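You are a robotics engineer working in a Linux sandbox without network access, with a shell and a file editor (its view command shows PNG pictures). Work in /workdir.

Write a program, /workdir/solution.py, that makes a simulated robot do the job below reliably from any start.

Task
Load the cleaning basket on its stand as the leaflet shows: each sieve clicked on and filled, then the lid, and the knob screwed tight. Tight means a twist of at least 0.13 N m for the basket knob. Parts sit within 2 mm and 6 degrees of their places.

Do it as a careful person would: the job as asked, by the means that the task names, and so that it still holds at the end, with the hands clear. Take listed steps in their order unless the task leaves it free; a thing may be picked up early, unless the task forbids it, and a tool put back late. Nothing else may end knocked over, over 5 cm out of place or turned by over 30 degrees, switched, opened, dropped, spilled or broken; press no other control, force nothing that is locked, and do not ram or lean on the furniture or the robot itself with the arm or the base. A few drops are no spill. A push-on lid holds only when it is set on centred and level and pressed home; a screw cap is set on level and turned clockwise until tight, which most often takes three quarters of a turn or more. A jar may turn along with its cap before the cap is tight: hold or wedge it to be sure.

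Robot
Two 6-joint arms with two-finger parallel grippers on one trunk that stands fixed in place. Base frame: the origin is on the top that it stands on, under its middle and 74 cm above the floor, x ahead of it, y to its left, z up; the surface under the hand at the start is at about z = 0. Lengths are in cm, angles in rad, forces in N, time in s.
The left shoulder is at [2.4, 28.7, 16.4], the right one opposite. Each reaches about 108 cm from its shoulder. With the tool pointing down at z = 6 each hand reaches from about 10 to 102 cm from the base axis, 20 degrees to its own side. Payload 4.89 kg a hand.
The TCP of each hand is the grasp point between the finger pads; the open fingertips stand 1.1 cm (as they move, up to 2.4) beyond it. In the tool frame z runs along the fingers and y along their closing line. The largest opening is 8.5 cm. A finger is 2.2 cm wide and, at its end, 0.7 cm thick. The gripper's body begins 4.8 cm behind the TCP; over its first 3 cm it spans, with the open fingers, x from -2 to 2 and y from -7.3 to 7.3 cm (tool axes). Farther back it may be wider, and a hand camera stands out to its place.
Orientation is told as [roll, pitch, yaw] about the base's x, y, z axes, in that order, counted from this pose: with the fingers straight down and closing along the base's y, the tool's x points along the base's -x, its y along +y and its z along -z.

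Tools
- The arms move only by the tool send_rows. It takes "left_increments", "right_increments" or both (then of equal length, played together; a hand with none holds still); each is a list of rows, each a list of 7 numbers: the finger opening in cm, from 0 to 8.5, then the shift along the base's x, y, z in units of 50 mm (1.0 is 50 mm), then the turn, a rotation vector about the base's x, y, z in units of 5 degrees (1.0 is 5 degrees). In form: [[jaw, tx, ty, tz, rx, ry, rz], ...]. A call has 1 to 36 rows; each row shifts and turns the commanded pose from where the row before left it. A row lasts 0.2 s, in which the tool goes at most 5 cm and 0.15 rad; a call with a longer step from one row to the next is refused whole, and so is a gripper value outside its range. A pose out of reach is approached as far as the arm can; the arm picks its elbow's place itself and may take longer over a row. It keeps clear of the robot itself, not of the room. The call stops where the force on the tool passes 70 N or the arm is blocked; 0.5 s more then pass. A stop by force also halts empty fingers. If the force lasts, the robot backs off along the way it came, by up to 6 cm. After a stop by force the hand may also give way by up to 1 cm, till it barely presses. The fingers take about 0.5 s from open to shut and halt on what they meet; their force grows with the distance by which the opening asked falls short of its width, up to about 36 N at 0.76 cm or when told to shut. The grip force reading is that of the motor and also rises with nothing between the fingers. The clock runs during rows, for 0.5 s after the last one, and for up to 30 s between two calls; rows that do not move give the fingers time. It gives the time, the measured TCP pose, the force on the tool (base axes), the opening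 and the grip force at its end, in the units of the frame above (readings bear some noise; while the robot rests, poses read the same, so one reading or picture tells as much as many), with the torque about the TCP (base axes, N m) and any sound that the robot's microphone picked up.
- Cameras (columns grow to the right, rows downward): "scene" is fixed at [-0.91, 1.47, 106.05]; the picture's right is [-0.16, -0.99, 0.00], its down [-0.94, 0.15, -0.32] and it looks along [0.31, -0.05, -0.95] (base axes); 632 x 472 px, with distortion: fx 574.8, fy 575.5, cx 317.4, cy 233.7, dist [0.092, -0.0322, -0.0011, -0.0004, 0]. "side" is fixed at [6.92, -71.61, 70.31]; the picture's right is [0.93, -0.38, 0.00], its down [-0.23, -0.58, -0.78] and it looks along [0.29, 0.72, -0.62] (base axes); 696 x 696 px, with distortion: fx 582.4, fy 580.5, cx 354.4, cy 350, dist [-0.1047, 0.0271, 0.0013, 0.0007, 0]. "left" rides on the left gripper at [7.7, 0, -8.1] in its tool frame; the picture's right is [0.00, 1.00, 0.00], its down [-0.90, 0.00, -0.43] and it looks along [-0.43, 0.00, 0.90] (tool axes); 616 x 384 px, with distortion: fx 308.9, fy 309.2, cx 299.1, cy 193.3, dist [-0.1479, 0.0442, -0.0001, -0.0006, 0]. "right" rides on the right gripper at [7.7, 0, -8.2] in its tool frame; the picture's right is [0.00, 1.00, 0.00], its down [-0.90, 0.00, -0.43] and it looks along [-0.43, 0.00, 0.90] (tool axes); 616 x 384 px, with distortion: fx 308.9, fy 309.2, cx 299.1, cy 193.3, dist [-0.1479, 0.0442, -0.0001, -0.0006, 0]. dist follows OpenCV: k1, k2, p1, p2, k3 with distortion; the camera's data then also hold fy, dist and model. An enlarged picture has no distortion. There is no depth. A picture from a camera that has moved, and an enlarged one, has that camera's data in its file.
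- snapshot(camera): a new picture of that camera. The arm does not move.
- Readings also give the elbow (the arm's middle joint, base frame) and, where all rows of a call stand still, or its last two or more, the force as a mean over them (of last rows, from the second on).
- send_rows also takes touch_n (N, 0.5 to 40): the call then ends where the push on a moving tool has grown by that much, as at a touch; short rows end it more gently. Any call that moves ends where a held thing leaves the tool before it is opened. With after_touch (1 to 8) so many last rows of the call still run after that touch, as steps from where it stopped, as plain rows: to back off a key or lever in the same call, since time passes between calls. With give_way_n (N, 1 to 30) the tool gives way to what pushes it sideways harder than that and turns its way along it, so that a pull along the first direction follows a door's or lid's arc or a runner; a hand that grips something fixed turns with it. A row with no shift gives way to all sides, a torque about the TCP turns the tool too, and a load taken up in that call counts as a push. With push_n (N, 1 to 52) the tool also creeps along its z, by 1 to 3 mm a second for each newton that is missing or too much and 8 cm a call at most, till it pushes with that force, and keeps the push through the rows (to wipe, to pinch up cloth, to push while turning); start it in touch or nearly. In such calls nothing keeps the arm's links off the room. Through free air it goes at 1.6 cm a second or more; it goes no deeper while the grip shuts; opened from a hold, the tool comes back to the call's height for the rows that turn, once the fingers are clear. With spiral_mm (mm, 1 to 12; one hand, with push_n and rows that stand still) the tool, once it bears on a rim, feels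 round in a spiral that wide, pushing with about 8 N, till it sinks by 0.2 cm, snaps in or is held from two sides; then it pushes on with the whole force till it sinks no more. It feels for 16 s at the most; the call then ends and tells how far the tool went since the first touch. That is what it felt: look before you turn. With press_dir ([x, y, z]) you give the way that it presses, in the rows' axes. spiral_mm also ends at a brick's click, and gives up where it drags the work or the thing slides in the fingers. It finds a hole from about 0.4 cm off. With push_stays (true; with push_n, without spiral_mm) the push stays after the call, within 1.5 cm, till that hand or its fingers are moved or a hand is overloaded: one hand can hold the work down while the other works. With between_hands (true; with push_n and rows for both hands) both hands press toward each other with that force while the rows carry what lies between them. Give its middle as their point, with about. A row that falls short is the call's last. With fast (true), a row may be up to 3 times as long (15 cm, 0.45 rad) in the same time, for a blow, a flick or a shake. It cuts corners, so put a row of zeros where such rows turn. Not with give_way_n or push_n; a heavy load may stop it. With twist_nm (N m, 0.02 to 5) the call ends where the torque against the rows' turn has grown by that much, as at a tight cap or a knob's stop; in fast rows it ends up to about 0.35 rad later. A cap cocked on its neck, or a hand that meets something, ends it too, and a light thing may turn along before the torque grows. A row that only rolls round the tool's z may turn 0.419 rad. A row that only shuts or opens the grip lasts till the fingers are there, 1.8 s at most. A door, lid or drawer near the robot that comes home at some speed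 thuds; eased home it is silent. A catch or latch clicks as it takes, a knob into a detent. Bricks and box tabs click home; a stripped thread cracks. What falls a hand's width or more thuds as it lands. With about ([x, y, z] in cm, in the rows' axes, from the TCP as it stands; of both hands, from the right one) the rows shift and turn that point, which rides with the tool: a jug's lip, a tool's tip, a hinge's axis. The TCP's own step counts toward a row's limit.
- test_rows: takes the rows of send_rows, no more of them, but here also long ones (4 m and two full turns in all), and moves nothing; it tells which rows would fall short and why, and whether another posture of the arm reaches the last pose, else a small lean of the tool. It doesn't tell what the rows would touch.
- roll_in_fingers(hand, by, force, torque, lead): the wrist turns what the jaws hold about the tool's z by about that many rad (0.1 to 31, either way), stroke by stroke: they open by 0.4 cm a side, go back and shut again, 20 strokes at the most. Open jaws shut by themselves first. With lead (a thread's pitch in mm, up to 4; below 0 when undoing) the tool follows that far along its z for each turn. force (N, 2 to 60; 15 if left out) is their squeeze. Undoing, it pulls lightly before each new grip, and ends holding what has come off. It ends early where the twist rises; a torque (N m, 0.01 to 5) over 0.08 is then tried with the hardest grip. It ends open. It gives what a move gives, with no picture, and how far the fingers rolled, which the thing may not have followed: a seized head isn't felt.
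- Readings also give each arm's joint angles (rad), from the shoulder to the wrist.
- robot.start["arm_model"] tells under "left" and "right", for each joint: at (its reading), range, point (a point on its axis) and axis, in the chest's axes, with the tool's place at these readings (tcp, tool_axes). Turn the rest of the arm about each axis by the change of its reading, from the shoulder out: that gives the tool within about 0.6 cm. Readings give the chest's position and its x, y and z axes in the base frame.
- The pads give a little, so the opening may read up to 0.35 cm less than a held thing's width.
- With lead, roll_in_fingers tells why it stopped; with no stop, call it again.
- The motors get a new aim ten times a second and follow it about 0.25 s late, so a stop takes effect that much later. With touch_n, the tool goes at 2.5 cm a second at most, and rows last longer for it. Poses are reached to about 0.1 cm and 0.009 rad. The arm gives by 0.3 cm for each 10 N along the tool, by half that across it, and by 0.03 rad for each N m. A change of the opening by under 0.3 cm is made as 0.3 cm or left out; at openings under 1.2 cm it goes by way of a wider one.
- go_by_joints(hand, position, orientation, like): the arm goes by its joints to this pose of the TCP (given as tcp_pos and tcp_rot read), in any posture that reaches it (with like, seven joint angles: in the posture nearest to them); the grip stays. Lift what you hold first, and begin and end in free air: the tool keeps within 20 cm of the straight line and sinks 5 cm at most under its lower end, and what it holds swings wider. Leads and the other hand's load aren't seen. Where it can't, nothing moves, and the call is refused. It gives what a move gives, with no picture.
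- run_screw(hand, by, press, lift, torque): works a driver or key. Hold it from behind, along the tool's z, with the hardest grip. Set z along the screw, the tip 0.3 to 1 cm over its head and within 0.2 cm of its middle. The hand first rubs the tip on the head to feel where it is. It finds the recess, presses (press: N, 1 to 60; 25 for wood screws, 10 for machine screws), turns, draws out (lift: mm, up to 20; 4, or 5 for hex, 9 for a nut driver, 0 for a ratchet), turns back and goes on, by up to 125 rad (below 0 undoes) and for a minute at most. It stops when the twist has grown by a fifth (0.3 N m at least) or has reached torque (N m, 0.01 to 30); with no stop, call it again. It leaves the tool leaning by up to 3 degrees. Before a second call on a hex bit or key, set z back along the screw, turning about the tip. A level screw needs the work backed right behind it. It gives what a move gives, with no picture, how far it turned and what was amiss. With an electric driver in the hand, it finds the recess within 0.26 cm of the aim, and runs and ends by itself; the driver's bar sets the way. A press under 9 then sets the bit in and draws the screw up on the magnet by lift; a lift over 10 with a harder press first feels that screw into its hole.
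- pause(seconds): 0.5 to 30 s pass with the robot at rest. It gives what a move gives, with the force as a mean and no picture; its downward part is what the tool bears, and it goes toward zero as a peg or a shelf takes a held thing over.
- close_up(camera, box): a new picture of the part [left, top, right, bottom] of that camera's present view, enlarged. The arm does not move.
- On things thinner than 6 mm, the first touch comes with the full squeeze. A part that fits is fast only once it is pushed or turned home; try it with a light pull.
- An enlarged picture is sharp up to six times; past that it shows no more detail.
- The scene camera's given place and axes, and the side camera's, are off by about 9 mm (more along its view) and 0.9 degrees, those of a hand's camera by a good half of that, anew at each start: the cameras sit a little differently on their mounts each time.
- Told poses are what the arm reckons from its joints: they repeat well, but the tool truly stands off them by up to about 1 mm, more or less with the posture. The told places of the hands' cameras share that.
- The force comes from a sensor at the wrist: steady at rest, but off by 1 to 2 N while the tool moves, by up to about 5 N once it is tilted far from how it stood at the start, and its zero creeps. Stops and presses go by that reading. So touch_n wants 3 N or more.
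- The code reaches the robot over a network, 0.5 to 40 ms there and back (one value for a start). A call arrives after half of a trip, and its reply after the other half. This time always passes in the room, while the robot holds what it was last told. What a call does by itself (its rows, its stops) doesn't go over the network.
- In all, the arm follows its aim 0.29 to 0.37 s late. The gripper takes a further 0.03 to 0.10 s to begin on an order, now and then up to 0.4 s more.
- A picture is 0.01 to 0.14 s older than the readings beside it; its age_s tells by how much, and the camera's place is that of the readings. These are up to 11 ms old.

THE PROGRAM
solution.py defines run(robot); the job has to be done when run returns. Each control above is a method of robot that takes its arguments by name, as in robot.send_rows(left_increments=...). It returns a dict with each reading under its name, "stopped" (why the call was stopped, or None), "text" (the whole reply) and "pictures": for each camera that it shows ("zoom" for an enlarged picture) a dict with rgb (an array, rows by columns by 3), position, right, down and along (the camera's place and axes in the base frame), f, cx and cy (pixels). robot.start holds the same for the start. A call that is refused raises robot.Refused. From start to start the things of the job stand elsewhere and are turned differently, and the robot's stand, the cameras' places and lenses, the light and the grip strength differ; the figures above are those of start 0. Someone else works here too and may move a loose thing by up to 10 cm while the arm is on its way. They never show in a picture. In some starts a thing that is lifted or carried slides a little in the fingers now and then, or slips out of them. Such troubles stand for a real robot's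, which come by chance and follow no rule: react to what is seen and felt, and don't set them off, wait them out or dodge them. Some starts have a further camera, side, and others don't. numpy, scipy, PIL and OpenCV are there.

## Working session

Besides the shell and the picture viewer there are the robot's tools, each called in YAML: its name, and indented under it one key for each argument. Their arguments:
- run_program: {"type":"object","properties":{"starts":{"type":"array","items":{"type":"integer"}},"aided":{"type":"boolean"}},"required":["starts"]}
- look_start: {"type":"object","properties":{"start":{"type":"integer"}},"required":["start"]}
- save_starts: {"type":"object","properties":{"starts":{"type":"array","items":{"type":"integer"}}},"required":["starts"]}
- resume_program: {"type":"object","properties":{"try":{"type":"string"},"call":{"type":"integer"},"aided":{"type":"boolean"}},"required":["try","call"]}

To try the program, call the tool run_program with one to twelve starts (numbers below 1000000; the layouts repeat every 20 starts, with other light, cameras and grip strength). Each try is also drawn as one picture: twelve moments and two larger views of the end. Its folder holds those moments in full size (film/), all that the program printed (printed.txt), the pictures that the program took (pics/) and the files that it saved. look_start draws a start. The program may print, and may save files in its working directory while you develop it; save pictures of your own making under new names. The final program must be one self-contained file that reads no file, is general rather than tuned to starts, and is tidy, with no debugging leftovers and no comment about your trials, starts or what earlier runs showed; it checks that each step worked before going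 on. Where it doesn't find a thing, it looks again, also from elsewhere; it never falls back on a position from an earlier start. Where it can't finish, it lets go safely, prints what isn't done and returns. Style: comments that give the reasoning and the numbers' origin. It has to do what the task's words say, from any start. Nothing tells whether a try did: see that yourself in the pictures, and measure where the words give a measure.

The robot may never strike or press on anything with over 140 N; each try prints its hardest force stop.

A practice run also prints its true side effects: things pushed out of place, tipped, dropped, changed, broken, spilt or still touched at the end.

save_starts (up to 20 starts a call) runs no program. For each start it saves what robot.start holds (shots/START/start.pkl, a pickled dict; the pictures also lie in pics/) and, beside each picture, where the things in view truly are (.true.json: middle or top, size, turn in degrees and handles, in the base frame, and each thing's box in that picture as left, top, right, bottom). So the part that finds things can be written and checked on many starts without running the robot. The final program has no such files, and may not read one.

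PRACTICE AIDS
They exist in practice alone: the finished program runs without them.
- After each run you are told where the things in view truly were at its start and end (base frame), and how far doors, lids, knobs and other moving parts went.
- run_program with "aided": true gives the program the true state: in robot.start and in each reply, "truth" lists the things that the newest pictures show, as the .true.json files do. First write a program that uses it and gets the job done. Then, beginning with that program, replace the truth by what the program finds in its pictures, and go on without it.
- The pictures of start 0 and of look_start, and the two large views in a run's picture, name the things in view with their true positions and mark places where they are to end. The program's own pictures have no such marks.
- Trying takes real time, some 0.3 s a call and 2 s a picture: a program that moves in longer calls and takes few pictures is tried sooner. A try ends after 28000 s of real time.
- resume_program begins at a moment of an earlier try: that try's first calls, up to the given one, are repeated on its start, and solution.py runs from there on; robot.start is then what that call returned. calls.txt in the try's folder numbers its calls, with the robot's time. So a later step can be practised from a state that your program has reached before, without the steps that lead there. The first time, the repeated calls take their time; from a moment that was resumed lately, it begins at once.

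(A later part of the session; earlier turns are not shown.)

run_program:
  starts: [1,2,3,5,8,9]
  aided: true

```text
start 1: the program ran to its end; ended at 1100 s after 637 calls; force stops 0; side effects: none; picture: runs/031_start1/film.png
truly, at the start (base frame, cm): empty steel case middle [26.1, -15.8, 2.0], turned -128.0 degrees; empty steel case middle [24.2, -21.6, 2.0], turned -103.0 degrees; empty steel case middle [22.3, -27.5, 2.0], turned -78.0 degrees; gold bezel middle [31.4, -17.5, 1.8], turned -128.0 degrees; gold bezel middle [29.5, -23.4, 1.8], turned -103.0 degrees; gold bezel middle [27.6, -29.3, 1.8], turned -78.0 degrees; copper case cover middle [36.8, -19.2, 1.8], turned -128.0 degrees; copper case cover middle [34.9, -25.1, 1.8], turned -103.0 degrees; copper case cover middle [32.9, -31.0, 1.8], turned -78.0 degrees; gauze lid middle [43.5, 1.9, 0.6], turned -88.0 degrees; red rimmed sieve middle [16.2, 0.9, 1.6], turned 82.0 degrees; yellow rimmed sieve middle [35.0, 34.5, 1.6], turned 92.0 degrees; blue rimmed sieve middle [40.1, 18.0, 2.2], turned 95.0 degrees; basket knob middle [45.4, -30.5, 0.9], turned -159.0 degrees; basket leaflet middle [63.0, -2.4, 13.3], turned -88.0 degrees; winding key middle [38.9, -41.2, 2.3], turned -90.0 degrees
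truly, at the end (base frame, cm): empty steel case middle [42.9, -8.4, 0.4], turned -150.0 degrees; empty steel case middle [24.2, -21.6, 2.0], turned -103.0 degrees; empty steel case middle [22.3, -27.5, 2.0], turned -78.0 degrees; gold bezel middle [20.5, -10.1, 0.2], turned -141.0 degrees; gold bezel middle [29.5, -23.4, 1.8], turned -103.0 degrees; gold bezel middle [27.6, -29.3, 1.8], turned -78.0 degrees; copper case cover middle [38.3, -11.6, 0.2], turned 177.0 degrees; copper case cover middle [34.9, -25.1, 1.8], turned -103.0 degrees; copper case cover middle [32.9, -31.0, 1.8], turned -78.0 degrees; gauze lid middle [43.5, 1.9, 0.6], turned -88.0 degrees; red rimmed sieve middle [16.2, 0.9, 1.6], turned 82.0 degrees; yellow rimmed sieve middle [35.0, 34.5, 1.6], turned 92.0 degrees; blue rimmed sieve middle [40.1, 18.0, 2.2], turned 95.0 degrees; basket knob middle [44.6, -14.7, 0.9], turned -165.0 degrees; pallet anchor middle [32.5, -40.8, 2.7], turned -90.0 degrees; winding key middle [38.9, -41.2, 2.3], turned -90.0 degrees
flip copper cover: the left hand missed the copper cover
flip basket knob: the right hand did not arrive (stopped in row 14 (right hand): the arm was blocked (hand on something outside); the commanded pose is now the measured one)
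flip basket knob: the right hand did not arrive (stopped in row 14 (right hand): the arm was blocked (hand on something outside); the commanded pose is now the measured one)
The basket is loaded and its knob is tight.

start 2: the program ran to its end; ended at 798 s after 510 calls; force stops 0; side effects: none; picture: runs/031_start2/film.png
truly, at the start (base frame, cm): empty steel case middle [30.3, -15.2, 2.0], turned -102.0 degrees; empty steel case middle [31.2, -21.3, 2.0], turned -77.0 degrees; empty steel case middle [32.0, -27.5, 2.0], turned -52.0 degrees; gold bezel middle [35.9, -14.4, 1.8], turned -102.0 degrees; gold bezel middle [36.7, -20.6, 1.8], turned -77.0 degrees; gold bezel middle [37.6, -26.7, 1.8], turned -52.0 degrees; copper case cover middle [41.4, -13.7, 1.8], turned -102.0 degrees; copper case cover middle [42.3, -19.8, 1.8], turned -77.0 degrees; copper case cover middle [43.1, -25.9, 1.8], turned -52.0 degrees; gauze lid middle [40.4, -0.6, 0.6], turned 34.0 degrees; red rimmed sieve middle [21.3, 13.7, 1.6], turned -109.0 degrees; yellow rimmed sieve middle [36.5, 31.4, 1.6], turned 59.0 degrees; blue rimmed sieve middle [41.9, 15.8, 2.2], turned -91.0 degrees; basket knob middle [21.6, -4.2, 0.9], turned -96.0 degrees; basket leaflet middle [62.5, -4.3, 13.3], turned -87.0 degrees; winding key middle [38.9, -41.2, 2.3], turned -90.0 degrees
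truly, at the end (base frame, cm): empty steel case middle [12.5, -13.4, 0.4], turned 30.0 degrees; empty steel case middle [31.2, -21.3, 2.0], turned -77.0 degrees; empty steel case middle [32.0, -27.5, 2.0], turned -52.0 degrees; gold bezel middle [17.4, -8.4, 0.2], turned -103.0 degrees; gold bezel middle [36.7, -20.6, 1.8], turned -77.0 degrees; gold bezel middle [37.6, -26.7, 1.8], turned -52.0 degrees; copper case cover middle [22.2, -11.7, 0.2], turned -101.0 degrees; copper case cover middle [42.3, -19.8, 1.8], turned -77.0 degrees; copper case cover middle [43.1, -25.9, 1.8], turned -52.0 degrees; gauze lid middle [40.4, -0.6, 0.6], turned 34.0 degrees; red rimmed sieve middle [21.3, 13.7, 1.6], turned -109.0 degrees; yellow rimmed sieve middle [36.5, 31.4, 1.6], turned 59.0 degrees; blue rimmed sieve middle [41.9, 15.8, 2.2], turned -91.0 degrees; basket knob middle [26.4, -21.2, 0.9], turned 163.0 degrees; pallet anchor middle [32.5, -40.7, 2.7], turned -90.0 degrees; winding key middle [38.9, -41.2, 2.3], turned -90.0 degrees
The basket is loaded and its knob is tight.

start 3: the program ran to its end; ended at 884 s after 528 calls; force stops 0; side effects: none; picture: runs/031_start3/film.png
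truly, at the start (base frame, cm): empty steel case middle [21.7, -19.8, 2.0], turned -101.0 degrees; empty steel case middle [22.6, -25.9, 2.0], turned -76.0 degrees; empty steel case middle [23.5, -32.0, 2.0], turned -51.0 degrees; gold bezel middle [27.2, -18.9, 1.8], turned -101.0 degrees; gold bezel middle [28.2, -25.1, 1.8], turned -76.0 degrees; gold bezel middle [29.1, -31.2, 1.8], turned -51.0 degrees; copper case cover middle [32.8, -18.1, 1.8], turned -101.0 degrees; copper case cover middle [33.7, -24.2, 1.8], turned -76.0 degrees; copper case cover middle [34.6, -30.4, 1.8], turned -51.0 degrees; gauze lid middle [37.5, -4.4, 0.6], turned -90.0 degrees; red rimmed sieve middle [21.8, 7.5, 1.6], turned -95.0 degrees; yellow rimmed sieve middle [9.1, 22.7, 1.6], turned 178.0 degrees; blue rimmed sieve middle [38.7, 10.4, 2.2], turned -171.0 degrees; basket knob middle [17.0, -3.2, 0.9], turned -150.0 degrees; basket leaflet middle [58.5, -2.1, 13.3], turned -90.0 degrees; winding key middle [33.9, -46.2, 2.3], turned -90.0 degrees
truly, at the end (base frame, cm): empty steel case middle [41.6, -21.4, 0.4], turned 120.0 degrees; empty steel case middle [22.7, -25.9, 2.0], turned -77.0 degrees; empty steel case middle [23.6, -32.0, 2.0], turned -52.0 degrees; gold bezel middle [14.2, -13.2, 0.2], turned -94.0 degrees; gold bezel middle [28.3, -25.1, 1.8], turned -77.0 degrees; gold bezel middle [29.1, -31.2, 1.8], turned -52.0 degrees; copper case cover middle [39.8, -14.8, 0.2], turned -57.0 degrees; copper case cover middle [33.8, -24.3, 1.8], turned -77.0 degrees; copper case cover middle [34.7, -30.5, 1.8], turned -52.0 degrees; gauze lid middle [37.5, -4.4, 0.6], turned -90.0 degrees; red rimmed sieve middle [21.8, 7.5, 1.6], turned -95.0 degrees; yellow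 rimmed sieve middle [9.1, 22.7, 1.6], turned 178.0 degrees; blue rimmed sieve middle [38.7, 10.4, 2.2], turned -171.0 degrees; basket knob middle [12.6, -0.4, 0.9], turned -155.0 degrees; winding key middle [33.9, -46.2, 2.3], turned -90.0 degrees; pallet anchor middle [27.5, -45.7, 2.7], turned -90.0 degrees
flip copper cover: the right hand did not arrive (stopped in row 15 (right hand): the held thing left the tool; the commanded pose is now the measured one)
flip basket knob: the basket knob is not where it was
flip basket knob: no good grip on the basket knob
The basket is loaded and its knob is tight.

start 5: the program ran to its end; ended at 807 s after 476 calls; force stops 0; side effects: none; picture: runs/031_start5/film.png
truly, at the start (base frame, cm): empty steel case middle [26.9, -12.2, 2.0], turned -123.0 degrees; empty steel case middle [25.6, -18.2, 2.0], turned -98.0 degrees; empty steel case middle [24.2, -24.3, 2.0], turned -73.0 degrees; gold bezel middle [32.4, -13.4, 1.8], turned -123.0 degrees; gold bezel middle [31.0, -19.5, 1.8], turned -98.0 degrees; gold bezel middle [29.6, -25.5, 1.8], turned -73.0 degrees; copper case cover middle [37.9, -14.7, 1.8], turned -123.0 degrees; copper case cover middle [36.5, -20.7, 1.8], turned -98.0 degrees; copper case cover middle [35.1, -26.8, 1.8], turned -73.0 degrees; gauze lid middle [42.8, 0.9, 0.6], turned -94.0 degrees; red rimmed sieve middle [27.7, 17.7, 1.6], turned -94.0 degrees; yellow rimmed sieve middle [36.1, 37.8, 1.6], turned 36.0 degrees; blue rimmed sieve middle [44.0, 16.9, 2.2], turned -84.0 degrees; basket knob middle [24.7, 3.1, 0.9], turned -67.0 degrees; basket leaflet middle [62.9, -2.0, 13.3], turned -91.0 degrees; winding key middle [38.9, -41.2, 2.3], turned -90.0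 degrees
truly, at the end (base frame, cm): empty steel case middle [17.4, -5.3, 0.4], turned -150.0 degrees; empty steel case middle [25.6, -18.2, 2.0], turned -98.0 degrees; empty steel case middle [24.2, -24.3, 2.0], turned -73.0 degrees; gold bezel middle [46.2, -13.3, 0.2], turned -122.0 degrees; gold bezel middle [31.0, -19.5, 1.8], turned -98.0 degrees; gold bezel middle [29.6, -25.5, 1.8], turned -73.0 degrees; copper case cover middle [19.0, -11.6, 0.2], turned -123.0 degrees; copper case cover middle [36.5, -20.7, 1.8], turned -98.0 degrees; copper case cover middle [35.1, -26.8, 1.8], turned -73.0 degrees; gauze lid middle [42.8, 0.9, 0.6], turned -94.0 degrees; red rimmed sieve middle [27.7, 17.7, 1.6], turned -94.0 degrees; yellow rimmed sieve middle [36.1, 37.8, 1.6], turned 36.0 degrees; blue rimmed sieve middle [44.0, 16.9, 2.2], turned -84.0 degrees; basket knob middle [15.2, -11.6, 0.9], turned 46.0 degrees; pallet anchor middle [32.5, -40.8, 2.7], turned -90.0 degrees; winding key middle [38.9, -41.2, 2.3], turned -90.0 degrees
The basket is loaded and its knob is tight.

start 8: the program ran to its end; ended at 824 s after 500 calls; force stops 0; side effects: none; picture: runs/031_start8/film.png
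truly, at the start (base frame, cm): empty steel case middle [25.7, -26.6, 2.0], turned -117.0 degrees; empty steel case middle [25.0, -32.8, 2.0], turned -92.0 degrees; empty steel case middle [24.2, -38.9, 2.0], turned -67.0 degrees; gold bezel middle [31.3, -27.3, 1.8], turned -117.0 degrees; gold bezel middle [30.5, -33.5, 1.8], turned -92.0 degrees; gold bezel middle [29.8, -39.6, 1.8], turned -67.0 degrees; copper case cover middle [36.8, -28.0, 1.8], turned -117.0 degrees; copper case cover middle [36.1, -34.1, 1.8], turned -92.0 degrees; copper case cover middle [35.3, -40.3, 1.8], turned -67.0 degrees; gauze lid middle [44.3, -7.7, 0.6], turned -93.0 degrees; red rimmed sieve middle [15.6, -1.9, 1.6], turned -168.0 degrees; yellow rimmed sieve middle [43.1, 24.1, 1.6], turned 176.0 degrees; blue rimmed sieve middle [41.6, 8.0, 2.2], turned -82.0 degrees; basket knob middle [47.2, -29.3, 0.9], turned 168.0 degrees; basket leaflet middle [62.9, -9.0, 13.3], turned -88.0 degrees; winding key middle [38.9, -51.2, 2.3], turned -90.0 degrees
truly, at the end (base frame, cm): empty steel case middle [44.5, -24.4, 0.4], turned 120.0 degrees; empty steel case middle [25.0, -32.8, 2.0], turned -92.0 degrees; empty steel case middle [24.2, -38.9, 2.0], turned -67.0 degrees; gold bezel middle [41.4, -19.6, 0.2], turned 154.0 degrees; gold bezel middle [30.5, -33.5, 1.8], turned -92.0 degrees; gold bezel middle [29.8, -39.6, 1.8], turned -67.0 degrees; copper case cover middle [17.3, -13.2, 0.2], turned -116.0 degrees; copper case cover middle [36.1, -34.1, 1.8], turned -92.0 degrees; copper case cover middle [35.3, -40.3, 1.8], turned -67.0 degrees; gauze lid middle [44.3, -7.7, 0.6], turned -93.0 degrees; red rimmed sieve middle [15.6, -1.9, 1.6], turned -168.0 degrees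; yellow rimmed sieve middle [43.1, 24.1, 1.6], turned 176.0 degrees; blue rimmed sieve middle [41.6, 8.0, 2.2], turned -82.0 degrees; basket knob middle [28.0, 2.8, 0.9], turned 88.0 degrees; case parts board middle [30.5, -33.5, 0.9], turned -97.0 degrees; pallet anchor middle [32.5, -50.8, 2.7], turned -90.0 degrees
The basket is loaded and its knob is tight.

start 9: the program ran to its end; ended at 881 s after 548 calls; force stops 0; side effects: none; picture: runs/031_start9/film.png
truly, at the start (base frame, cm): empty steel case middle [25.6, -30.0, 2.0], turned -79.0 degrees; empty steel case middle [28.9, -35.3, 2.0], turned -54.0 degrees; empty steel case middle [32.1, -40.6, 2.0], turned -29.0 degrees; gold bezel middle [30.4, -27.1, 1.8], turned -79.0 degrees; gold bezel middle [33.6, -32.4, 1.8], turned -54.0 degrees; gold bezel middle [36.9, -37.7, 1.8], turned -29.0 degrees; copper case cover middle [35.2, -24.2, 1.8], turned -79.0 degrees; copper case cover middle [38.4, -29.5, 1.8], turned -54.0 degrees; copper case cover middle [41.7, -34.7, 1.8], turned -29.0 degrees; gauze lid middle [37.7, -9.4, 0.6], turned -133.0 degrees; red rimmed sieve middle [18.9, 7.8, 1.6], turned -115.0 degrees; yellow rimmed sieve middle [17.7, 26.4, 1.6], turned 159.0 degrees; blue rimmed sieve middle [39.0, 9.7, 2.2], turned -88.0 degrees; basket knob middle [20.6, -5.3, 0.9], turned 12.0 degrees; basket leaflet middle [57.0, -13.2, 13.3], turned -90.0 degrees; winding key middle [33.9, -51.2, 2.3], turned -90.0 degrees
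truly, at the end (base frame, cm): empty steel case middle [12.4, -14.4, 0.4], turned 120.0 degrees; empty steel case middle [28.9, -35.3, 2.0], turned -54.0 degrees; empty steel case middle [32.1, -40.6, 2.0], turned -29.0 degrees; gold bezel middle [41.4, -19.6, 0.2], turned -169.0 degrees; gold bezel middle [33.6, -32.4, 1.8], turned -54.0 degrees; gold bezel middle [36.9, -37.7, 1.8], turned -29.0 degrees; copper case cover middle [33.3, 1.4, 0.2], turned -168.0 degrees; copper case cover middle [38.4, -29.5, 1.8], turned -54.0 degrees; copper case cover middle [41.7, -34.7, 1.8], turned -29.0 degrees; gauze lid middle [37.7, -9.4, 0.6], turned -133.0 degrees; red rimmed sieve middle [18.9, 7.8, 1.6], turned -115.0 degrees; yellow rimmed sieve middle [17.7, 26.4, 1.6], turned 159.0 degrees; blue rimmed sieve middle [39.0, 9.7, 2.2], turned -88.0 degrees; basket knob middle [25.0, -0.1, 0.9], turned -47.0 degrees; case parts board middle [33.6, -32.4, 0.9], turned -59.0 degrees; winding key middle [33.9, -51.2, 2.3], turned -90.0 degrees
The basket is loaded and its knob is tight.
```

```bash
cd /workdir && wc -l src/* && cat src/a_head* src/b_geom* src/c_parts*
```

```text
   25 src/a_head.py
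   80 src/b_geom.py
  111 src/c_parts.py
  191 src/d_view.py
  152 src/e_find.py
  218 src/f_hand.py
  144 src/g_bench.py
   74 src/h_grip.py
  373 src/i_work.py
  182 src/j_job.py
 1550 total
"""Load the cleaning basket on its stand and screw its knob tight.

The leaflet's order: red sieve, three steel cases, yellow sieve, three gold
bezels, blue sieve, three copper covers, gauze lid, knob.

Every part is round, so each is described by the circles of its edges.  The
hand cameras are first calibrated on the fixed stand.  Then each part is found,
gripped, measured in the fingers, set on its seat and checked there; a step that
did not work is begun again from a fresh look.

Lengths are in cm, angles in rad, forces in N, all in the robot's base frame.
"""
from dataclasses import dataclass, field, replace
from typing import NamedTuple

import cv2
import numpy as np
from scipy.fft import fft2, ifft2
from scipy.ndimage import distance_transform_edt, gaussian_filter1d, maximum_filter
from scipy.optimize import least_squares
from scipy.spatial.transform import Rotation

UP = np.array([0.0, 0.0, 1.0])
LEVEL = np.zeros(3)
THIRD = 2 * np.pi / 3


# ------------------------------------------------------------------ geometry

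def turn(vector):
    """Rotation matrix of a rotation vector."""
    return Rotation.from_rotvec(vector).as_matrix()


def heading(angle):
    """Level unit vector(s) at the given angle(s) from the base's x."""
    angle = np.asarray(angle, float)
    return np.stack([np.cos(angle), np.sin(angle), 0 * angle], -1)


def wrap(angle, period=2 * np.pi):
    """The angle's equivalent that lies nearest to zero."""
    return (angle + period / 2) % period - period / 2


def at_height(point, z):
    return np.array([point[0], point[1], z], float)


def apart(a, b):
    """Distance between two points as seen from above."""
    return float(np.hypot(a[0] - b[0], a[1] - b[1]))


def lean_of(axis):
    """The level rotation vector that tips the vertical onto the given axis."""
    side = np.cross(UP, axis)
    size = np.linalg.norm(side)
    return side * np.arctan2(size, axis[2]) / max(size, 1e-9)


def square(middle, cells, pitch):
    """A level grid of places, so many cells to each side of its middle."""
    return middle + pitch * np.stack(np.mgrid[-cells:cells + 1, -cells:cells + 1, :1], -1)[:, :, 0]


def tool_axes(yaw, lean=LEVEL):
    """The tool's axes (columns): pointing down, turned by yaw, then leaned."""
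    return turn(lean) @ turn(yaw * UP) @ np.diag([-1.0, 1.0, -1.0])


def tip_reach(opening):
    """How far the fingertips stand beyond the TCP; they swing on an arc."""
    return float(np.interp(opening, [0, 2, 3, 4, 5, 6, 8.5],
                           [2.40, 2.43, 2.37, 2.26, 2.12, 1.90, 1.10]))


class Pose(NamedTuple):
    """Where the TCP is, and how the tool is turned and leaned there."""
    place: np.ndarray
    yaw: float = 0.0
    lean: np.ndarray = LEVEL

    @property
    def axes(self):
        return tool_axes(self.yaw, self.lean)

    @property
    def leaning(self):
        return np.linalg.norm(self.lean) > 0.1

    def at(self, place):
        return self._replace(place=place)

    def back(self, distance):
        """This pose drawn back along the fingers."""
        return self.at(self.place - distance * self.axes[:, 2])

    def above(self, height):
        """This pose raised to at least a height."""
        return self.at(at_height(self.place, max(self.place[2], height)))

    def clear(self, height):
        """This pose drawn back along the fingers to at least a height."""
        return self.back(max(height - self.place[2], 0) / -self.axes[2, 2])


# --------------------------------------------------------------------- parts

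def ring_marks(*circles):
    """Points and tangents of circles (radius, height) about a seat on the x axis."""
    angles = np.arange(48) * np.pi / 24
    points = [radius * heading(angles) + [SEAT_RADIUS, 0, height] for radius, height in circles]
    return np.concatenate(points), np.tile(heading(angles + np.pi / 2), (len(circles), 1))


def lug_marks(bar, top):
    """Points and tangents on a case's spring bar and on the tops of its two lugs, at these heights."""
    ends = np.array([((x, -0.65, bar), (x, 0.65, bar)) for x in (1.735, 1.87)]
                    + [((1.45, y, top), (1.85, y, top)) for y in (-0.97, -0.78, 0.78, 0.97)])
    points = np.linspace(ends[:, 0], ends[:, 1], 12, axis=1)
    ways = ends[:, 1] - ends[:, 0]
    return points.reshape(-1, 3), np.repeat(ways / np.linalg.norm(ways, axis=1)[:, None], 12, 0)


@dataclass(frozen=True, eq=False)
class Kind:
    """The shape of a part, with heights counted from the face that it lies on."""
    name: str
    circles: tuple      # edges: radius, height, and 'all' or the half that shows
    radius: float
    height: float
    tint: tuple = ()    # a ring (radius, height) and its colour: log R/G, log B/G
    width: float = 0.0  # of the place where it is gripped
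    tips: float = 0.0   # height of the fingertips in that grip
    marks: tuple = ()   # edges that show how it is turned ...
    folds: int = 1      # ... and how often they repeat round the axis
    pegs: tuple = ()    # radius and height of a sieve's three seats

    def __eq__(self, other):
        """A part is of the same kind whichever way up it lies."""
        return self.name == other.name


SEAT_RADIUS = 3.1  # the sieves' seats and the stand's screws lie this far out
SIEVE_EDGES = ((5.35, 2.09, 'all'), (5.62, 2.08, 'all'), (0.84, 2.33, 'all'))

STAND = Kind('stand', ((4.2, 0.06, 'near'), (4.17, 0.87, 'far'), (4.06, 1.02, 'near'),
                       (1.37, 2.2, 'all'), (0.36, 3.0, 'all')),
             4.2, 3.0, marks=ring_marks((0.35, 1.02)), folds=3)
# A sieve is held by its hub, with the tips above its pegs.
RED = Kind('red sieve', SIEVE_EDGES + ((0.36, 3.13, 'all'),), 5.65, 3.1, (5.49, 2.09, 0.85, -0.1),
           1.68, 1.58, ring_marks((1.0, 1.4)), 3, (1.2, 1.4))
YELLOW = replace(RED, name='yellow sieve', tint=(5.49, 2.09, 0.2, -1.05),
                 marks=ring_marks((1.12, 1.2)), pegs=(1.32, 1.2))
BLUE = replace(RED, name='blue sieve', circles=SIEVE_EDGES + ((0.21, 4.42, 'all'),), height=4.4,
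               tint=(5.49, 2.09, -0.33, 0.45), marks=ring_marks((1.93, 0.7), (1.62, 0.55)), pegs=(1.93, 0.7))
LID = Kind('gauze lid', ((5.35, 0.27, 'all'), (5.62, 0.3, 'all'), (1.1, 1.09, 'far'), (0.34, 1.09, 'all')),
           5.65, 1.1, (5.49, 0.3, 0.0, 0.0), 2.2, 0.43)
# A case is held by the ends of its lugs, which squares it up with the pads.
CASE = Kind('steel case', ((1.375, 0.82, 'all'), (1.54, 0.82, 'all'), (1.315, 0.75, 'far'),
                           (1.605, 0.74, 'near'), (1.605, 0.05, 'near'), (1.315, 0.03, 'far')),
            2.15, 0.85, (1.45, 0.82, 0.0, 0.05), 3.92, 0.12, lug_marks(0.33, 0.54), 2)
# A bezel and a cover have only 0.3 cm of upright side, so the tips reach past it.
BEZEL = Kind('gold bezel', ((1.44, 0.5, 'all'), (1.632, 0.5, 'all'), (1.74, 0.37, 'all'), (1.74, 0.0, 'near')),
             1.75, 0.5, (1.54, 0.5, 0.18, -0.41), 3.45, -0.18)
COVER = Kind('copper cover', ((1.54, 0.32, 'all'), (1.533, 0.05, 'near'), (0.896, 0.49, 'all'), (0.965, 0.5, 'all')),
             1.55, 0.5, (1.2, 0.45, 0.31, -0.27), 3.05, -0.18)
KNOB = Kind('basket knob', ((1.30, 1.53, 'all'), (0.83, 1.72, 'all'), (0.9, 1.56, 'near'), (1.33, 0.48, 'near')),
            1.35, 1.72, (1.1, 1.53, 0.18, -0.67), 2.67, 0.5)
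# The small parts wait on the posts of a wooden board, each round a spigot.
POST_HEIGHT = 1.6
POSTS = [Kind('post', ((size, 0.23, 'all'), (size + 0.07, 0, 'near'), (size + 0.32, 0, 'all'),
                       (size + 0.35, -0.75, 'near')), size + 0.35, 0.23) for size in (1.14, 1.26)]
DISCS = (RED, YELLOW, BLUE, LID)
SMALL = (CASE, BEZEL, COVER, KNOB)
# A small part that falls may land upside down.  These are their undersides.
UPTURNED = (replace(CASE, marks=lug_marks(0.52, 0.63)),
            replace(BEZEL, circles=((1.745, 0.5, 'all'), (1.5, 0.5, 'all'), (1.445, 0.42, 'far'),
                                    (1.43, 0.05, 'far'), (1.73, 0.12, 'near')), tint=(1.62, *BEZEL.tint[1:])),
            replace(COVER, circles=((1.54, 0.47, 'all'), (1.525, 0.16, 'near'))),
            replace(KNOB, circles=((1.3, 1.25, 'all'), (0.9, 1.27, 'near'), (0.88, 1.6, 'near'), (0.41, 1.65, 'all'),
                                   (1.33, 0.18, 'near')), tint=(1.1, 1.25, *KNOB.tint[2:]), tips=0.3))
THREEFOLD = (CASE, BEZEL, COVER)  # there are three of each of these, and one of the others


def faces(kind):
    """The shapes that a part can show, the right way up first."""
    return [face for face in DISCS + SMALL + UPTURNED if face == kind]


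@dataclass(eq=False)
class Thing:
    """A part at a pose: the middle of its underside, its lean and its turn."""
    kind: Kind
    base: np.ndarray
    lean: np.ndarray = field(default_factory=LEVEL.copy)
    bearing: float = 0.0
    match: float = 0.0  # share of its edges that the picture showed

    @property
    def tilt(self):
        return float(np.linalg.norm(self.lean))

    @property
    def upturned(self):
        return self.kind is not faces(self.kind)[0]

    @property
    def on_post(self):
        return self.kind in THREEFOLD and abs(self.base[2] - POST_HEIGHT) < 0.3 and self.tilt < 0.1

    @property
    def tipped(self):
        """Its lean, where that is more than a measure's own error."""
        return self.lean if self.tilt > 0.06 else LEVEL
```

```bash
cd /workdir && cat src/d_view* src/e_find*
```

```text
# ------------------------------------------------------------------ pictures

class View:
    """A picture together with the pose and lens of the camera that took it."""

    def __init__(self, picture, origin, axes, tool):
        # The square root evens out the contrast of dim and of bright edges.
        self.rgb = np.asarray(picture['rgb'])
        self.img = cv2.GaussianBlur(16 * np.sqrt(self.rgb.astype(np.float32)), (0, 0), 0.9)
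        self.origin, self.axes = origin, axes
        self.tool = tool  # TCP, tool axes and opening of the hand that carries the camera
        self.screens = []  # middles of the sieves' floors and rims that may hide something
        self.focal = np.array([picture['f'], picture.get('fy') or picture['f']], float)
        self.centre = np.array([picture['cx'], picture['cy']], float)
        dist = picture.get('dist')
        self.dist = np.zeros(5) if dist is None else np.asarray(dist, float)
        self.size = np.array(self.rgb.shape[1::-1], float)

    def project(self, points):
        """Pixel places of points; what is far outside the view lands outside."""
        local = (points - self.origin) @ self.axes.T
        depth = np.maximum(local[..., 2], 0.1)
        x, y = local[..., 0] / depth, local[..., 1] / depth
        k1, k2, p1, p2, k3 = self.dist
        r2 = np.minimum(x * x + y * y, 2.5)
        gain = 1 + r2 * (k1 + r2 * (k2 + r2 * k3))
        return np.stack([x * gain + 2 * p1 * x * y + p2 * (r2 + 2 * x * x),
                         y * gain + 2 * p2 * x * y + p1 * (r2 + 2 * y * y)],
                        -1) * self.focal + self.centre

    def scale(self, point):
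        """Pixels per cm at a point."""
        return self.focal[0] / max((point - self.origin) @ self.axes[2], 1.0)

    def sees(self, points):
        """Which points lie in the picture, and not behind a finger or the basket."""
        pixels = self.project(points)
        seen = np.all((pixels > 2) & (pixels < self.size - 3), -1)
        for middle in self.screens:
            t = (middle[2] - points[..., 2:]) / (self.origin[2] - points[..., 2:])
            crossing = points + t * (self.origin - points)
            seen &= (t[..., 0] < 0) | (np.linalg.norm(crossing - middle, axis=-1) > RED.radius)
        tcp, axes, opening = self.tool
        eye, ray = (self.origin - tcp) @ axes, (points - self.origin) @ axes
        # The fingers fill |x| < 1.1 and |y| > opening / 2 of the tool frame.
        # Find where the line of sight first gets into both.
        t = np.maximum((eye[0] - 1.15) / np.maximum(-ray[..., 0], 1e-6),
                       (opening / 2 - 0.08) / np.maximum(np.abs(ray[..., 1]), 1e-6))
        hit = eye + t[..., None] * ray
        behind = (t < 1) & (hit[..., 2] < tip_reach(opening) + 0.1)
        return seen & ~(behind & ((hit[..., 0] > -1.15) | (hit[..., 2] < -1.5)))

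    def sample(self, pixels, img=None):
        """Colours at pixel places given as rows by columns by 2."""
        return cv2.remap(self.img if img is None else img, pixels.astype(np.float32),
                         None, cv2.INTER_LINEAR, borderMode=cv2.BORDER_REPLICATE)

    def colour(self, points):
        """Median colour (0 to 255) of those of the points that are in sight."""
        points = points[self.sees(points)]
        if len(points) == 0:
            return np.zeros(3)
        return (np.median(self.sample(self.project(points)[None])[0], 0) / 16) ** 2

    def across(self, points, tangents):
        """Pixel places of points on a curve, and the curve's normals there."""
        pixels = self.project(points)
        along = self.project(points + 0.01 * tangents) - pixels
        along /= np.linalg.norm(along, axis=-1, keepdims=True) + 1e-12
        return pixels, np.stack([along[..., 1], -along[..., 0]], -1)

    def edginess(self, points, tangents):
        """Near 1 where an edge runs right on the curve, 0 on blank or busy ground."""
        pixels, normal = self.across(points, tangents)
        step = max(1.0, 0.02 * self.scale(points.reshape(-1, 3).mean(0)))

        def rise(way, aside=0):
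            middle = pixels + aside * step * normal
            return ((self.sample(middle + step * way) - self.sample(middle - step * way)) ** 2).sum(-1)

        over, along = rise(normal), rise(normal[..., ::-1] * [-1, 1])
        steepest = np.maximum(over, np.maximum(rise(normal, -1.5), rise(normal, 1.5)))
        return (over - along) / (steepest + along + 4 * GRAIN ** 2) * self.sees(points)

    def edges(self, points, tangents, width):
        """The best edge within about `width` of each point: places, normals, weights."""
        pixels, normal = self.across(points, tangents)
        sigma = max(1.2, width * self.scale(points.mean(0)))
        steps = np.arange(-int(2.5 * sigma) - 3, int(2.5 * sigma) + 4)
        line = self.sample(pixels[:, None] + steps[:, None] * normal[:, None])
        rise = np.linalg.norm(line[:, 2:] - line[:, :-2], axis=-1)
        before, here, after = rise[:, :-2], rise[:, 1:-1], rise[:, 2:]
        steps = steps[2:-2]
        merit = ((here >= after) & (here > before)) * here ** 2 / (here ** 2 + 4 * GRAIN ** 2)
        merit = merit * np.exp(-0.5 * (steps / sigma) ** 2)
        best = np.arange(len(points)), merit.argmax(1)
        bend = np.minimum(before[best] - 2 * here[best] + after[best], -1e-6)
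        shift = steps[best[1]] + np.clip(0.5 * (before[best] - after[best]) / bend, -0.5, 0.5)
        return pixels + shift[:, None] * normal, normal, merit[best] * self.sees(points)


GRAIN = 1.8  # slope (levels a pixel) that the pictures' grain alone can make


def outline(view, circles, base, lean):
    """Points and tangents on those arcs of a part's circles that face the view."""
    eye = (view.origin - base) @ turn(lean)
    facing = np.arctan2(eye[1], eye[0])
    points, tangents = [], []
    for radius, height, side in circles:
        count = int(np.clip(36 * np.sqrt(radius), 16, 90))
        if side == 'all':
            angles = facing + np.arange(count) * 2 * np.pi / count
        else:
            angles = facing + np.linspace(-1.3, 1.3, count // 2) + (np.pi if side == 'far' else 0)
        points.append(radius * heading(angles) + height * UP)
        tangents.append(heading(angles + np.pi / 2))
    return np.concatenate(points), np.concatenate(tangents)


def edge_field(view, grid, pitch):
    """The edges of the picture laid onto a grid: cosine and sine of twice their angle."""
    finer = view.scale(grid.reshape(-1, 3).mean(0)) * pitch
    img = cv2.GaussianBlur(view.img, (0, 0), 0.5 * finer) if finer > 1.5 else view.img
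    flat = view.sample(view.project(grid), img)
    gx, gy = (cv2.Sobel(flat, cv2.CV_32F, *order, scale=1 / 8) for order in ((0, 1), (1, 0)))
    # Measured against the steepest slope nearby, faint edges count as much as
    # strong ones, and each stays thin.
    steepest = cv2.dilate((gx * gx + gy * gy).sum(-1), np.ones((3, 3)))
    norm = view.sees(grid) / (steepest + (GRAIN * min(finer, 1.0)) ** 2)
    return [(part.sum(-1) * norm).astype(np.float32) for part in (gx * gx - gy * gy, 2 * gx * gy)]


def circle_score(view, circle, middle, tipped, cells, pitch):
    """How well a circle fits the picture at each place of a square grid in its plane."""
    radius, height, side = circle
    rim = int(radius / pitch) + 3
    grid = middle + square(height * UP, cells + rim, pitch) @ tipped.T
    x, y = np.mgrid[-rim:rim + 1, -rim:rim + 1] * pitch
    angle = np.arctan2(y, x)
    ring = np.exp(-0.5 * ((np.hypot(x, y) - radius) / (0.5 * pitch)) ** 2)
    if side != 'all':
        ring *= (heading(angle) @ ((view.origin - middle) @ tipped)) * (1 if side == 'near' else -1) > 0
    return sum(cv2.filter2D(slopes, -1, (ring * wave(2 * angle) / ring.sum()).astype(np.float32))
               for slopes, wave in zip(edge_field(view, grid, pitch), (np.cos, np.sin)))[rim:-rim, rim:-rim]


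def detect(views, circles, middle, half, pitch, least, lean=LEVEL):
    """Places within `half` of `middle`, in one plane with it, where a part with these
    circles shows: a list of (score, place), best first."""
    cells, tipped = int(half / pitch), turn(lean)
    shares = [np.sqrt(radius) * (1.0 if side == 'all' else 0.5) for radius, _, side in circles]
    score = sum(share * circle_score(view, circle, middle, tipped, cells, pitch)
                for circle, share in zip(circles, shares) for view in views) / sum(shares) / len(views)
    peak = score == maximum_filter(score, int(2.0 / pitch) | 1)
    found = [(float(score[i, j]), middle + pitch * tipped @ [i - cells, j - cells, 0])
             for i, j in np.argwhere(peak & (score > least))]
    return sorted(found, key=lambda item: -item[0])


def fit(views, circles, base, slack, widths, lean=LEVEL):
    """Draw a part's circles onto the edges that lie within each of the widths in turn.

    `slack` tells how far x, y, z and the two leans may be from the guess.
    Returns the middle of the part's base, its lean and how well it matches."""
    guess = np.r_[base, lean[0], lean[1]]
    pose = guess.copy()

    def placed(pose, points):
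        return points @ turn([pose[3], pose[4], 0]).T + pose[:3]

    def misses(pose):
        offs = [(((view.project(placed(pose, points)) - pixels) * normal).sum(1) / view.scale(base), weight)
                for view, points, _, pixels, normal, weight in drawn]
        # In units of 0.1 cm for one point, as neighbouring points err alike.
        return np.concatenate([weight * off / np.sqrt(1 + np.abs(off) / (0.4 * width)) / 0.1
                               for off, weight in offs] + [(pose - guess) / slack])

    for width in widths:
        drawn = []
        for view in views:
            points, tangents = outline(view, circles, pose[:3], [*pose[3:], 0])
            tangents = tangents @ turn([*pose[3:], 0]).T
            drawn.append((view, points, tangents, *view.edges(placed(pose, points), tangents, width)))
        pose = least_squares(misses, pose, x_scale=slack, max_nfev=15).x
    match = np.mean([view.edginess(placed(pose, points)[None], tangents[None]).sum()
                     / max(view.sees(placed(pose, points)).sum(), len(points) / 2)
                     for view, points, tangents, *_ in drawn])
    return pose[:3], np.array([pose[3], pose[4], 0]), float(match)


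def bearing_of(views, kind, base, lean):
    """How a part is turned about its axis."""
    angles = np.radians(np.arange(0, 360, 0.5))
    spins = turn(lean) @ turn(angles[:, None] * UP)
    points, tangents = (np.einsum('aij,nj->ani', spins, part) for part in kind.marks)
    points = points + base
    shown = sum(view.edginess(points, tangents) for view in views).sum(1).reshape(kind.folds, -1).sum(0)
    seen = sum(1 * view.sees(points) for view in views).sum(1).reshape(kind.folds, -1).sum(0)
    return float(angles[gaussian_filter1d(shown / np.maximum(seen, points.shape[1]), 2, mode='wrap').argmax()])


def measure(views, kind, near, half, depth, lean=LEVEL, tilt=0.1):
    """The pose of a part that shows within `half` of a place, and within `depth`
    of its height and `tilt` of a lean.  Its size in a picture tells how far off it is."""
    sight = near + kind.height / 2 * UP - np.mean([view.origin for view in views], 0)
    # A small part has edges only 0.07 cm apart, which takes the finest grid.
    pitch = max(0.07 if kind.radius > 3 else 0.05 if half > 1 else 0.025, half / 60)
    # From one height to the next its outline grows by under half a cell.
    steps = int(np.ceil(depth / (min(0.013, 0.26 * pitch) * abs(sight[2]))))
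    places = [found for rise in np.linspace(-depth, depth, 2 * steps + 1)
              for found in detect(views, kind.circles, near + sight * rise / sight[2], half, pitch, 0.05, lean)[:1]]
    places.sort(key=lambda found: -found[0])
    widths = min(pitch, 0.05) * np.array([1.2, 1.0, 0.7, 0.7])
    fits = [fit(views, kind.circles, place, (1, 1, depth, tilt, tilt), widths, lean) for _, place in places[:3]]
    base, lean, match = max(fits, key=lambda found: found[2], default=(near, lean, 0.0))
    return Thing(kind, base, lean, bearing_of(views, kind, base, lean) if kind.marks else 0.0, match)


def cast(view, points, height):
    """Where the lines of sight to points cross a height, as x + iy."""
    rays = points - view.origin
    return (view.origin + rays * (height - view.origin[2]) / rays[:, 2:]) @ [1, 1j, 0]


def is_free(kind, bases, others):
    """Whether parts with their bases at these places would stay out of other parts.
    One of the same kind still gives a fair match from 1 cm over it."""
    free = np.ones(bases.shape[:-1], bool)
    for other in others:
        off, rim = bases - other.base, other.kind.circles[0][1]
        over = 1.5 if other.kind == kind else max(0.8 * rim, rim - 0.15)
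        free &= (np.hypot(off[..., 0], off[..., 1]) > 0.7 * other.kind.radius) | (off[..., 2] > over)
    return free


def aslant(views, kind, middle, others):
    """For each lean up to 0.8 rad, the best place for a part whose base lies within its
    radius of `middle`, or over it: score, base and lean."""
    pitch, cells, size = max(kind.circles)[0] / 22, 22, 52
    grids = np.array([square(middle + (z + kind.height / 2) * UP, size, pitch)
                      for z in np.arange(0, 1.6 + 0.6 * kind.radius, 1.5 * pitch)])
    fields = [np.array([edge_field(view, grid, pitch) for grid in grids]) for view in views]
    spectra = [fft2(field[:, 0] + 1j * field[:, 1]) for field in fields]
    inner = np.s_[:, size - cells:size + cells + 1, size - cells:size + cells + 1]
    bases = grids[inner] - kind.height / 2 * UP
    free, centre = is_free(kind, bases, others), grids[len(grids) // 2, size, size]
    for ring in range(6):
        for angle in np.linspace(0, 2 * np.pi, max(6 * ring, 1), endpoint=False):
            lean, total = 0.15 * ring * heading(angle), 0
            for view, spectrum in zip(views, spectra):
                # The part's outline as this view casts it onto a level grid.
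                points, tangents = outline(view, kind.circles, centre, lean)
                points, ahead = (cast(view, centre + (part - kind.height / 2 * UP) @ turn(lean).T, centre[2])
                                 for part in (points, points + 0.01 * tangents))
                cell = np.round((points - centre @ [1, 1j, 0]) / pitch)
                kernel = np.zeros(spectrum.shape[1:], np.complex64)
                np.add.at(kernel, (cell.real.astype(int), cell.imag.astype(int)),
                          -np.exp(2j * np.angle(ahead - points)) / len(points))
                total = total + spectrum * fft2(kernel).conj()
            score = ifft2(total).real[inner] * free
            base = bases.reshape(-1, 3)[score.argmax()] + kind.height / 2 * (UP - turn(lean) @ UP)
            yield score.max(), base, lean


def distinct(things, count):
    """The first so many things that differ from each other in place or lean."""
    kept = []
    for thing in things:
        if len(kept) < count and all(np.linalg.norm(thing.base - other.base) / thing.kind.radius
                                     + np.linalg.norm(thing.lean - other.lean) > 0.25 for other in kept):
            kept.append(thing)
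    return kept


def stray(views, kind, middle, others):
    """The best match for a part that lies anyhow within about 5 cm of a place."""
    def drawn(thing, shift=LEVEL, tip=LEVEL):
        base, lean, match = fit(views, kind.circles, thing.base + shift, (1, 1, 1, 0.3, 0.3),
                                kind.radius ** 0.5 * np.array([0.06, 0.04, 0.03]), thing.lean + tip)
        return Thing(kind, base, lean, 0.0, match)

    def best_first(things):
        things = [thing if is_free(kind, thing.base, others) else replace(thing, match=0.0) for thing in things]
        return sorted(things, key=lambda thing: -merit(views, thing))

    tiles = square(middle, int(kind in SMALL), 2 * max(kind.circles)[0]).reshape(-1, 3)
    found = sorted((found for tile in tiles for found in aslant(views, kind, tile, others)), key=lambda item: -item[0])
    things = best_first(drawn(thing) for thing in distinct([Thing(kind, *pose) for _, *pose in found], 30))
    # A ring's many edges let a fit settle on the wrong ones, so it is shaken a few times.
    for _ in range(2):
        shaken = [drawn(thing, rise * UP, 0.12 * heading(angle)) for thing in distinct(things, 2)
                  for angle in np.arange(4) * np.pi / 2 for rise in (-0.15, 0.15)]
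        things = best_first(things[:3] + shaken)
    # The views tell little of a flat part's lean, so in doubt it counts as level.
    tilted = measure(views, kind, things[0].base, 0.2, 0.1, things[0].lean)
    return best_first([replace(tilted, match=tilted.match - 0.04),
                       measure(views, kind, tilted.base, 1.1, 1.0, tilt=0.05)])[0]


def hue(view, thing, radius, height):
    """The colour on a circle about a thing's axis, less its brightness: log R/G, log B/G."""
    ring = (radius * heading(np.arange(40) * np.pi / 20) + height * UP) @ turn(thing.lean).T
    red, green, blue = np.log(view.colour(thing.base + ring) + 3)
    return np.array([red - green, blue - green])


def off_colour(view, thing):
    """How far a part's colour is from that of its kind."""
    return float(np.linalg.norm(hue(view, thing, *thing.kind.tint[:2]) - thing.kind.tint[2:]))


def merit(views, thing):
    """How well a measured part agrees with its kind in outline and colour."""
    return thing.match - 0.4 * min(off_colour(view, thing) for view in views)


def is_post(view, ring):
    """Whether what looks like a ring is an empty post of the board: of one colour
    throughout, and better matched by a post's edges."""
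    if np.linalg.norm(hue(view, ring, *ring.kind.tint[:2]) - hue(view, ring, 0.6, 0.2)) > 0.15:
        return False
    sight = ring.base - view.origin
    shoulder = ring.base + sight * (POST_HEIGHT - ring.base[2]) / sight[2]
    return max(measure([view], post, shoulder, 1.1, 0.3).match for post in POSTS) > ring.match


def recognise(view, kinds, near, half, depth):
    """What, of these kinds, best matches the thing near a place."""
    things = [measure([view], kind, near, half, depth, tilt=0.05) for kind in kinds]
    trace('      recognise', near, [(t.kind.name[:6], round(t.match, 2), round(off_colour(view, t), 2)) for t in things], max(things, key=lambda t: t.match).base)
    return max(things, key=lambda thing: merit([view], thing))


def is_clear(views, thing, least):
    """Whether a measured part truly is one of its kind.  Only their colours, 0.9 apart,
    tell the sieves from each other; glare may bleach a metal part by nearly that much."""
    off = min(off_colour(view, thing) for view in views)
    on_board = thing.kind in (CASE, BEZEL) and thing.base[2] < POST_HEIGHT + 0.5
    return (thing.match > least and off < (0.5 if thing.kind in DISCS else 0.85)
            and not (on_board and is_post(views[0], thing)))
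```

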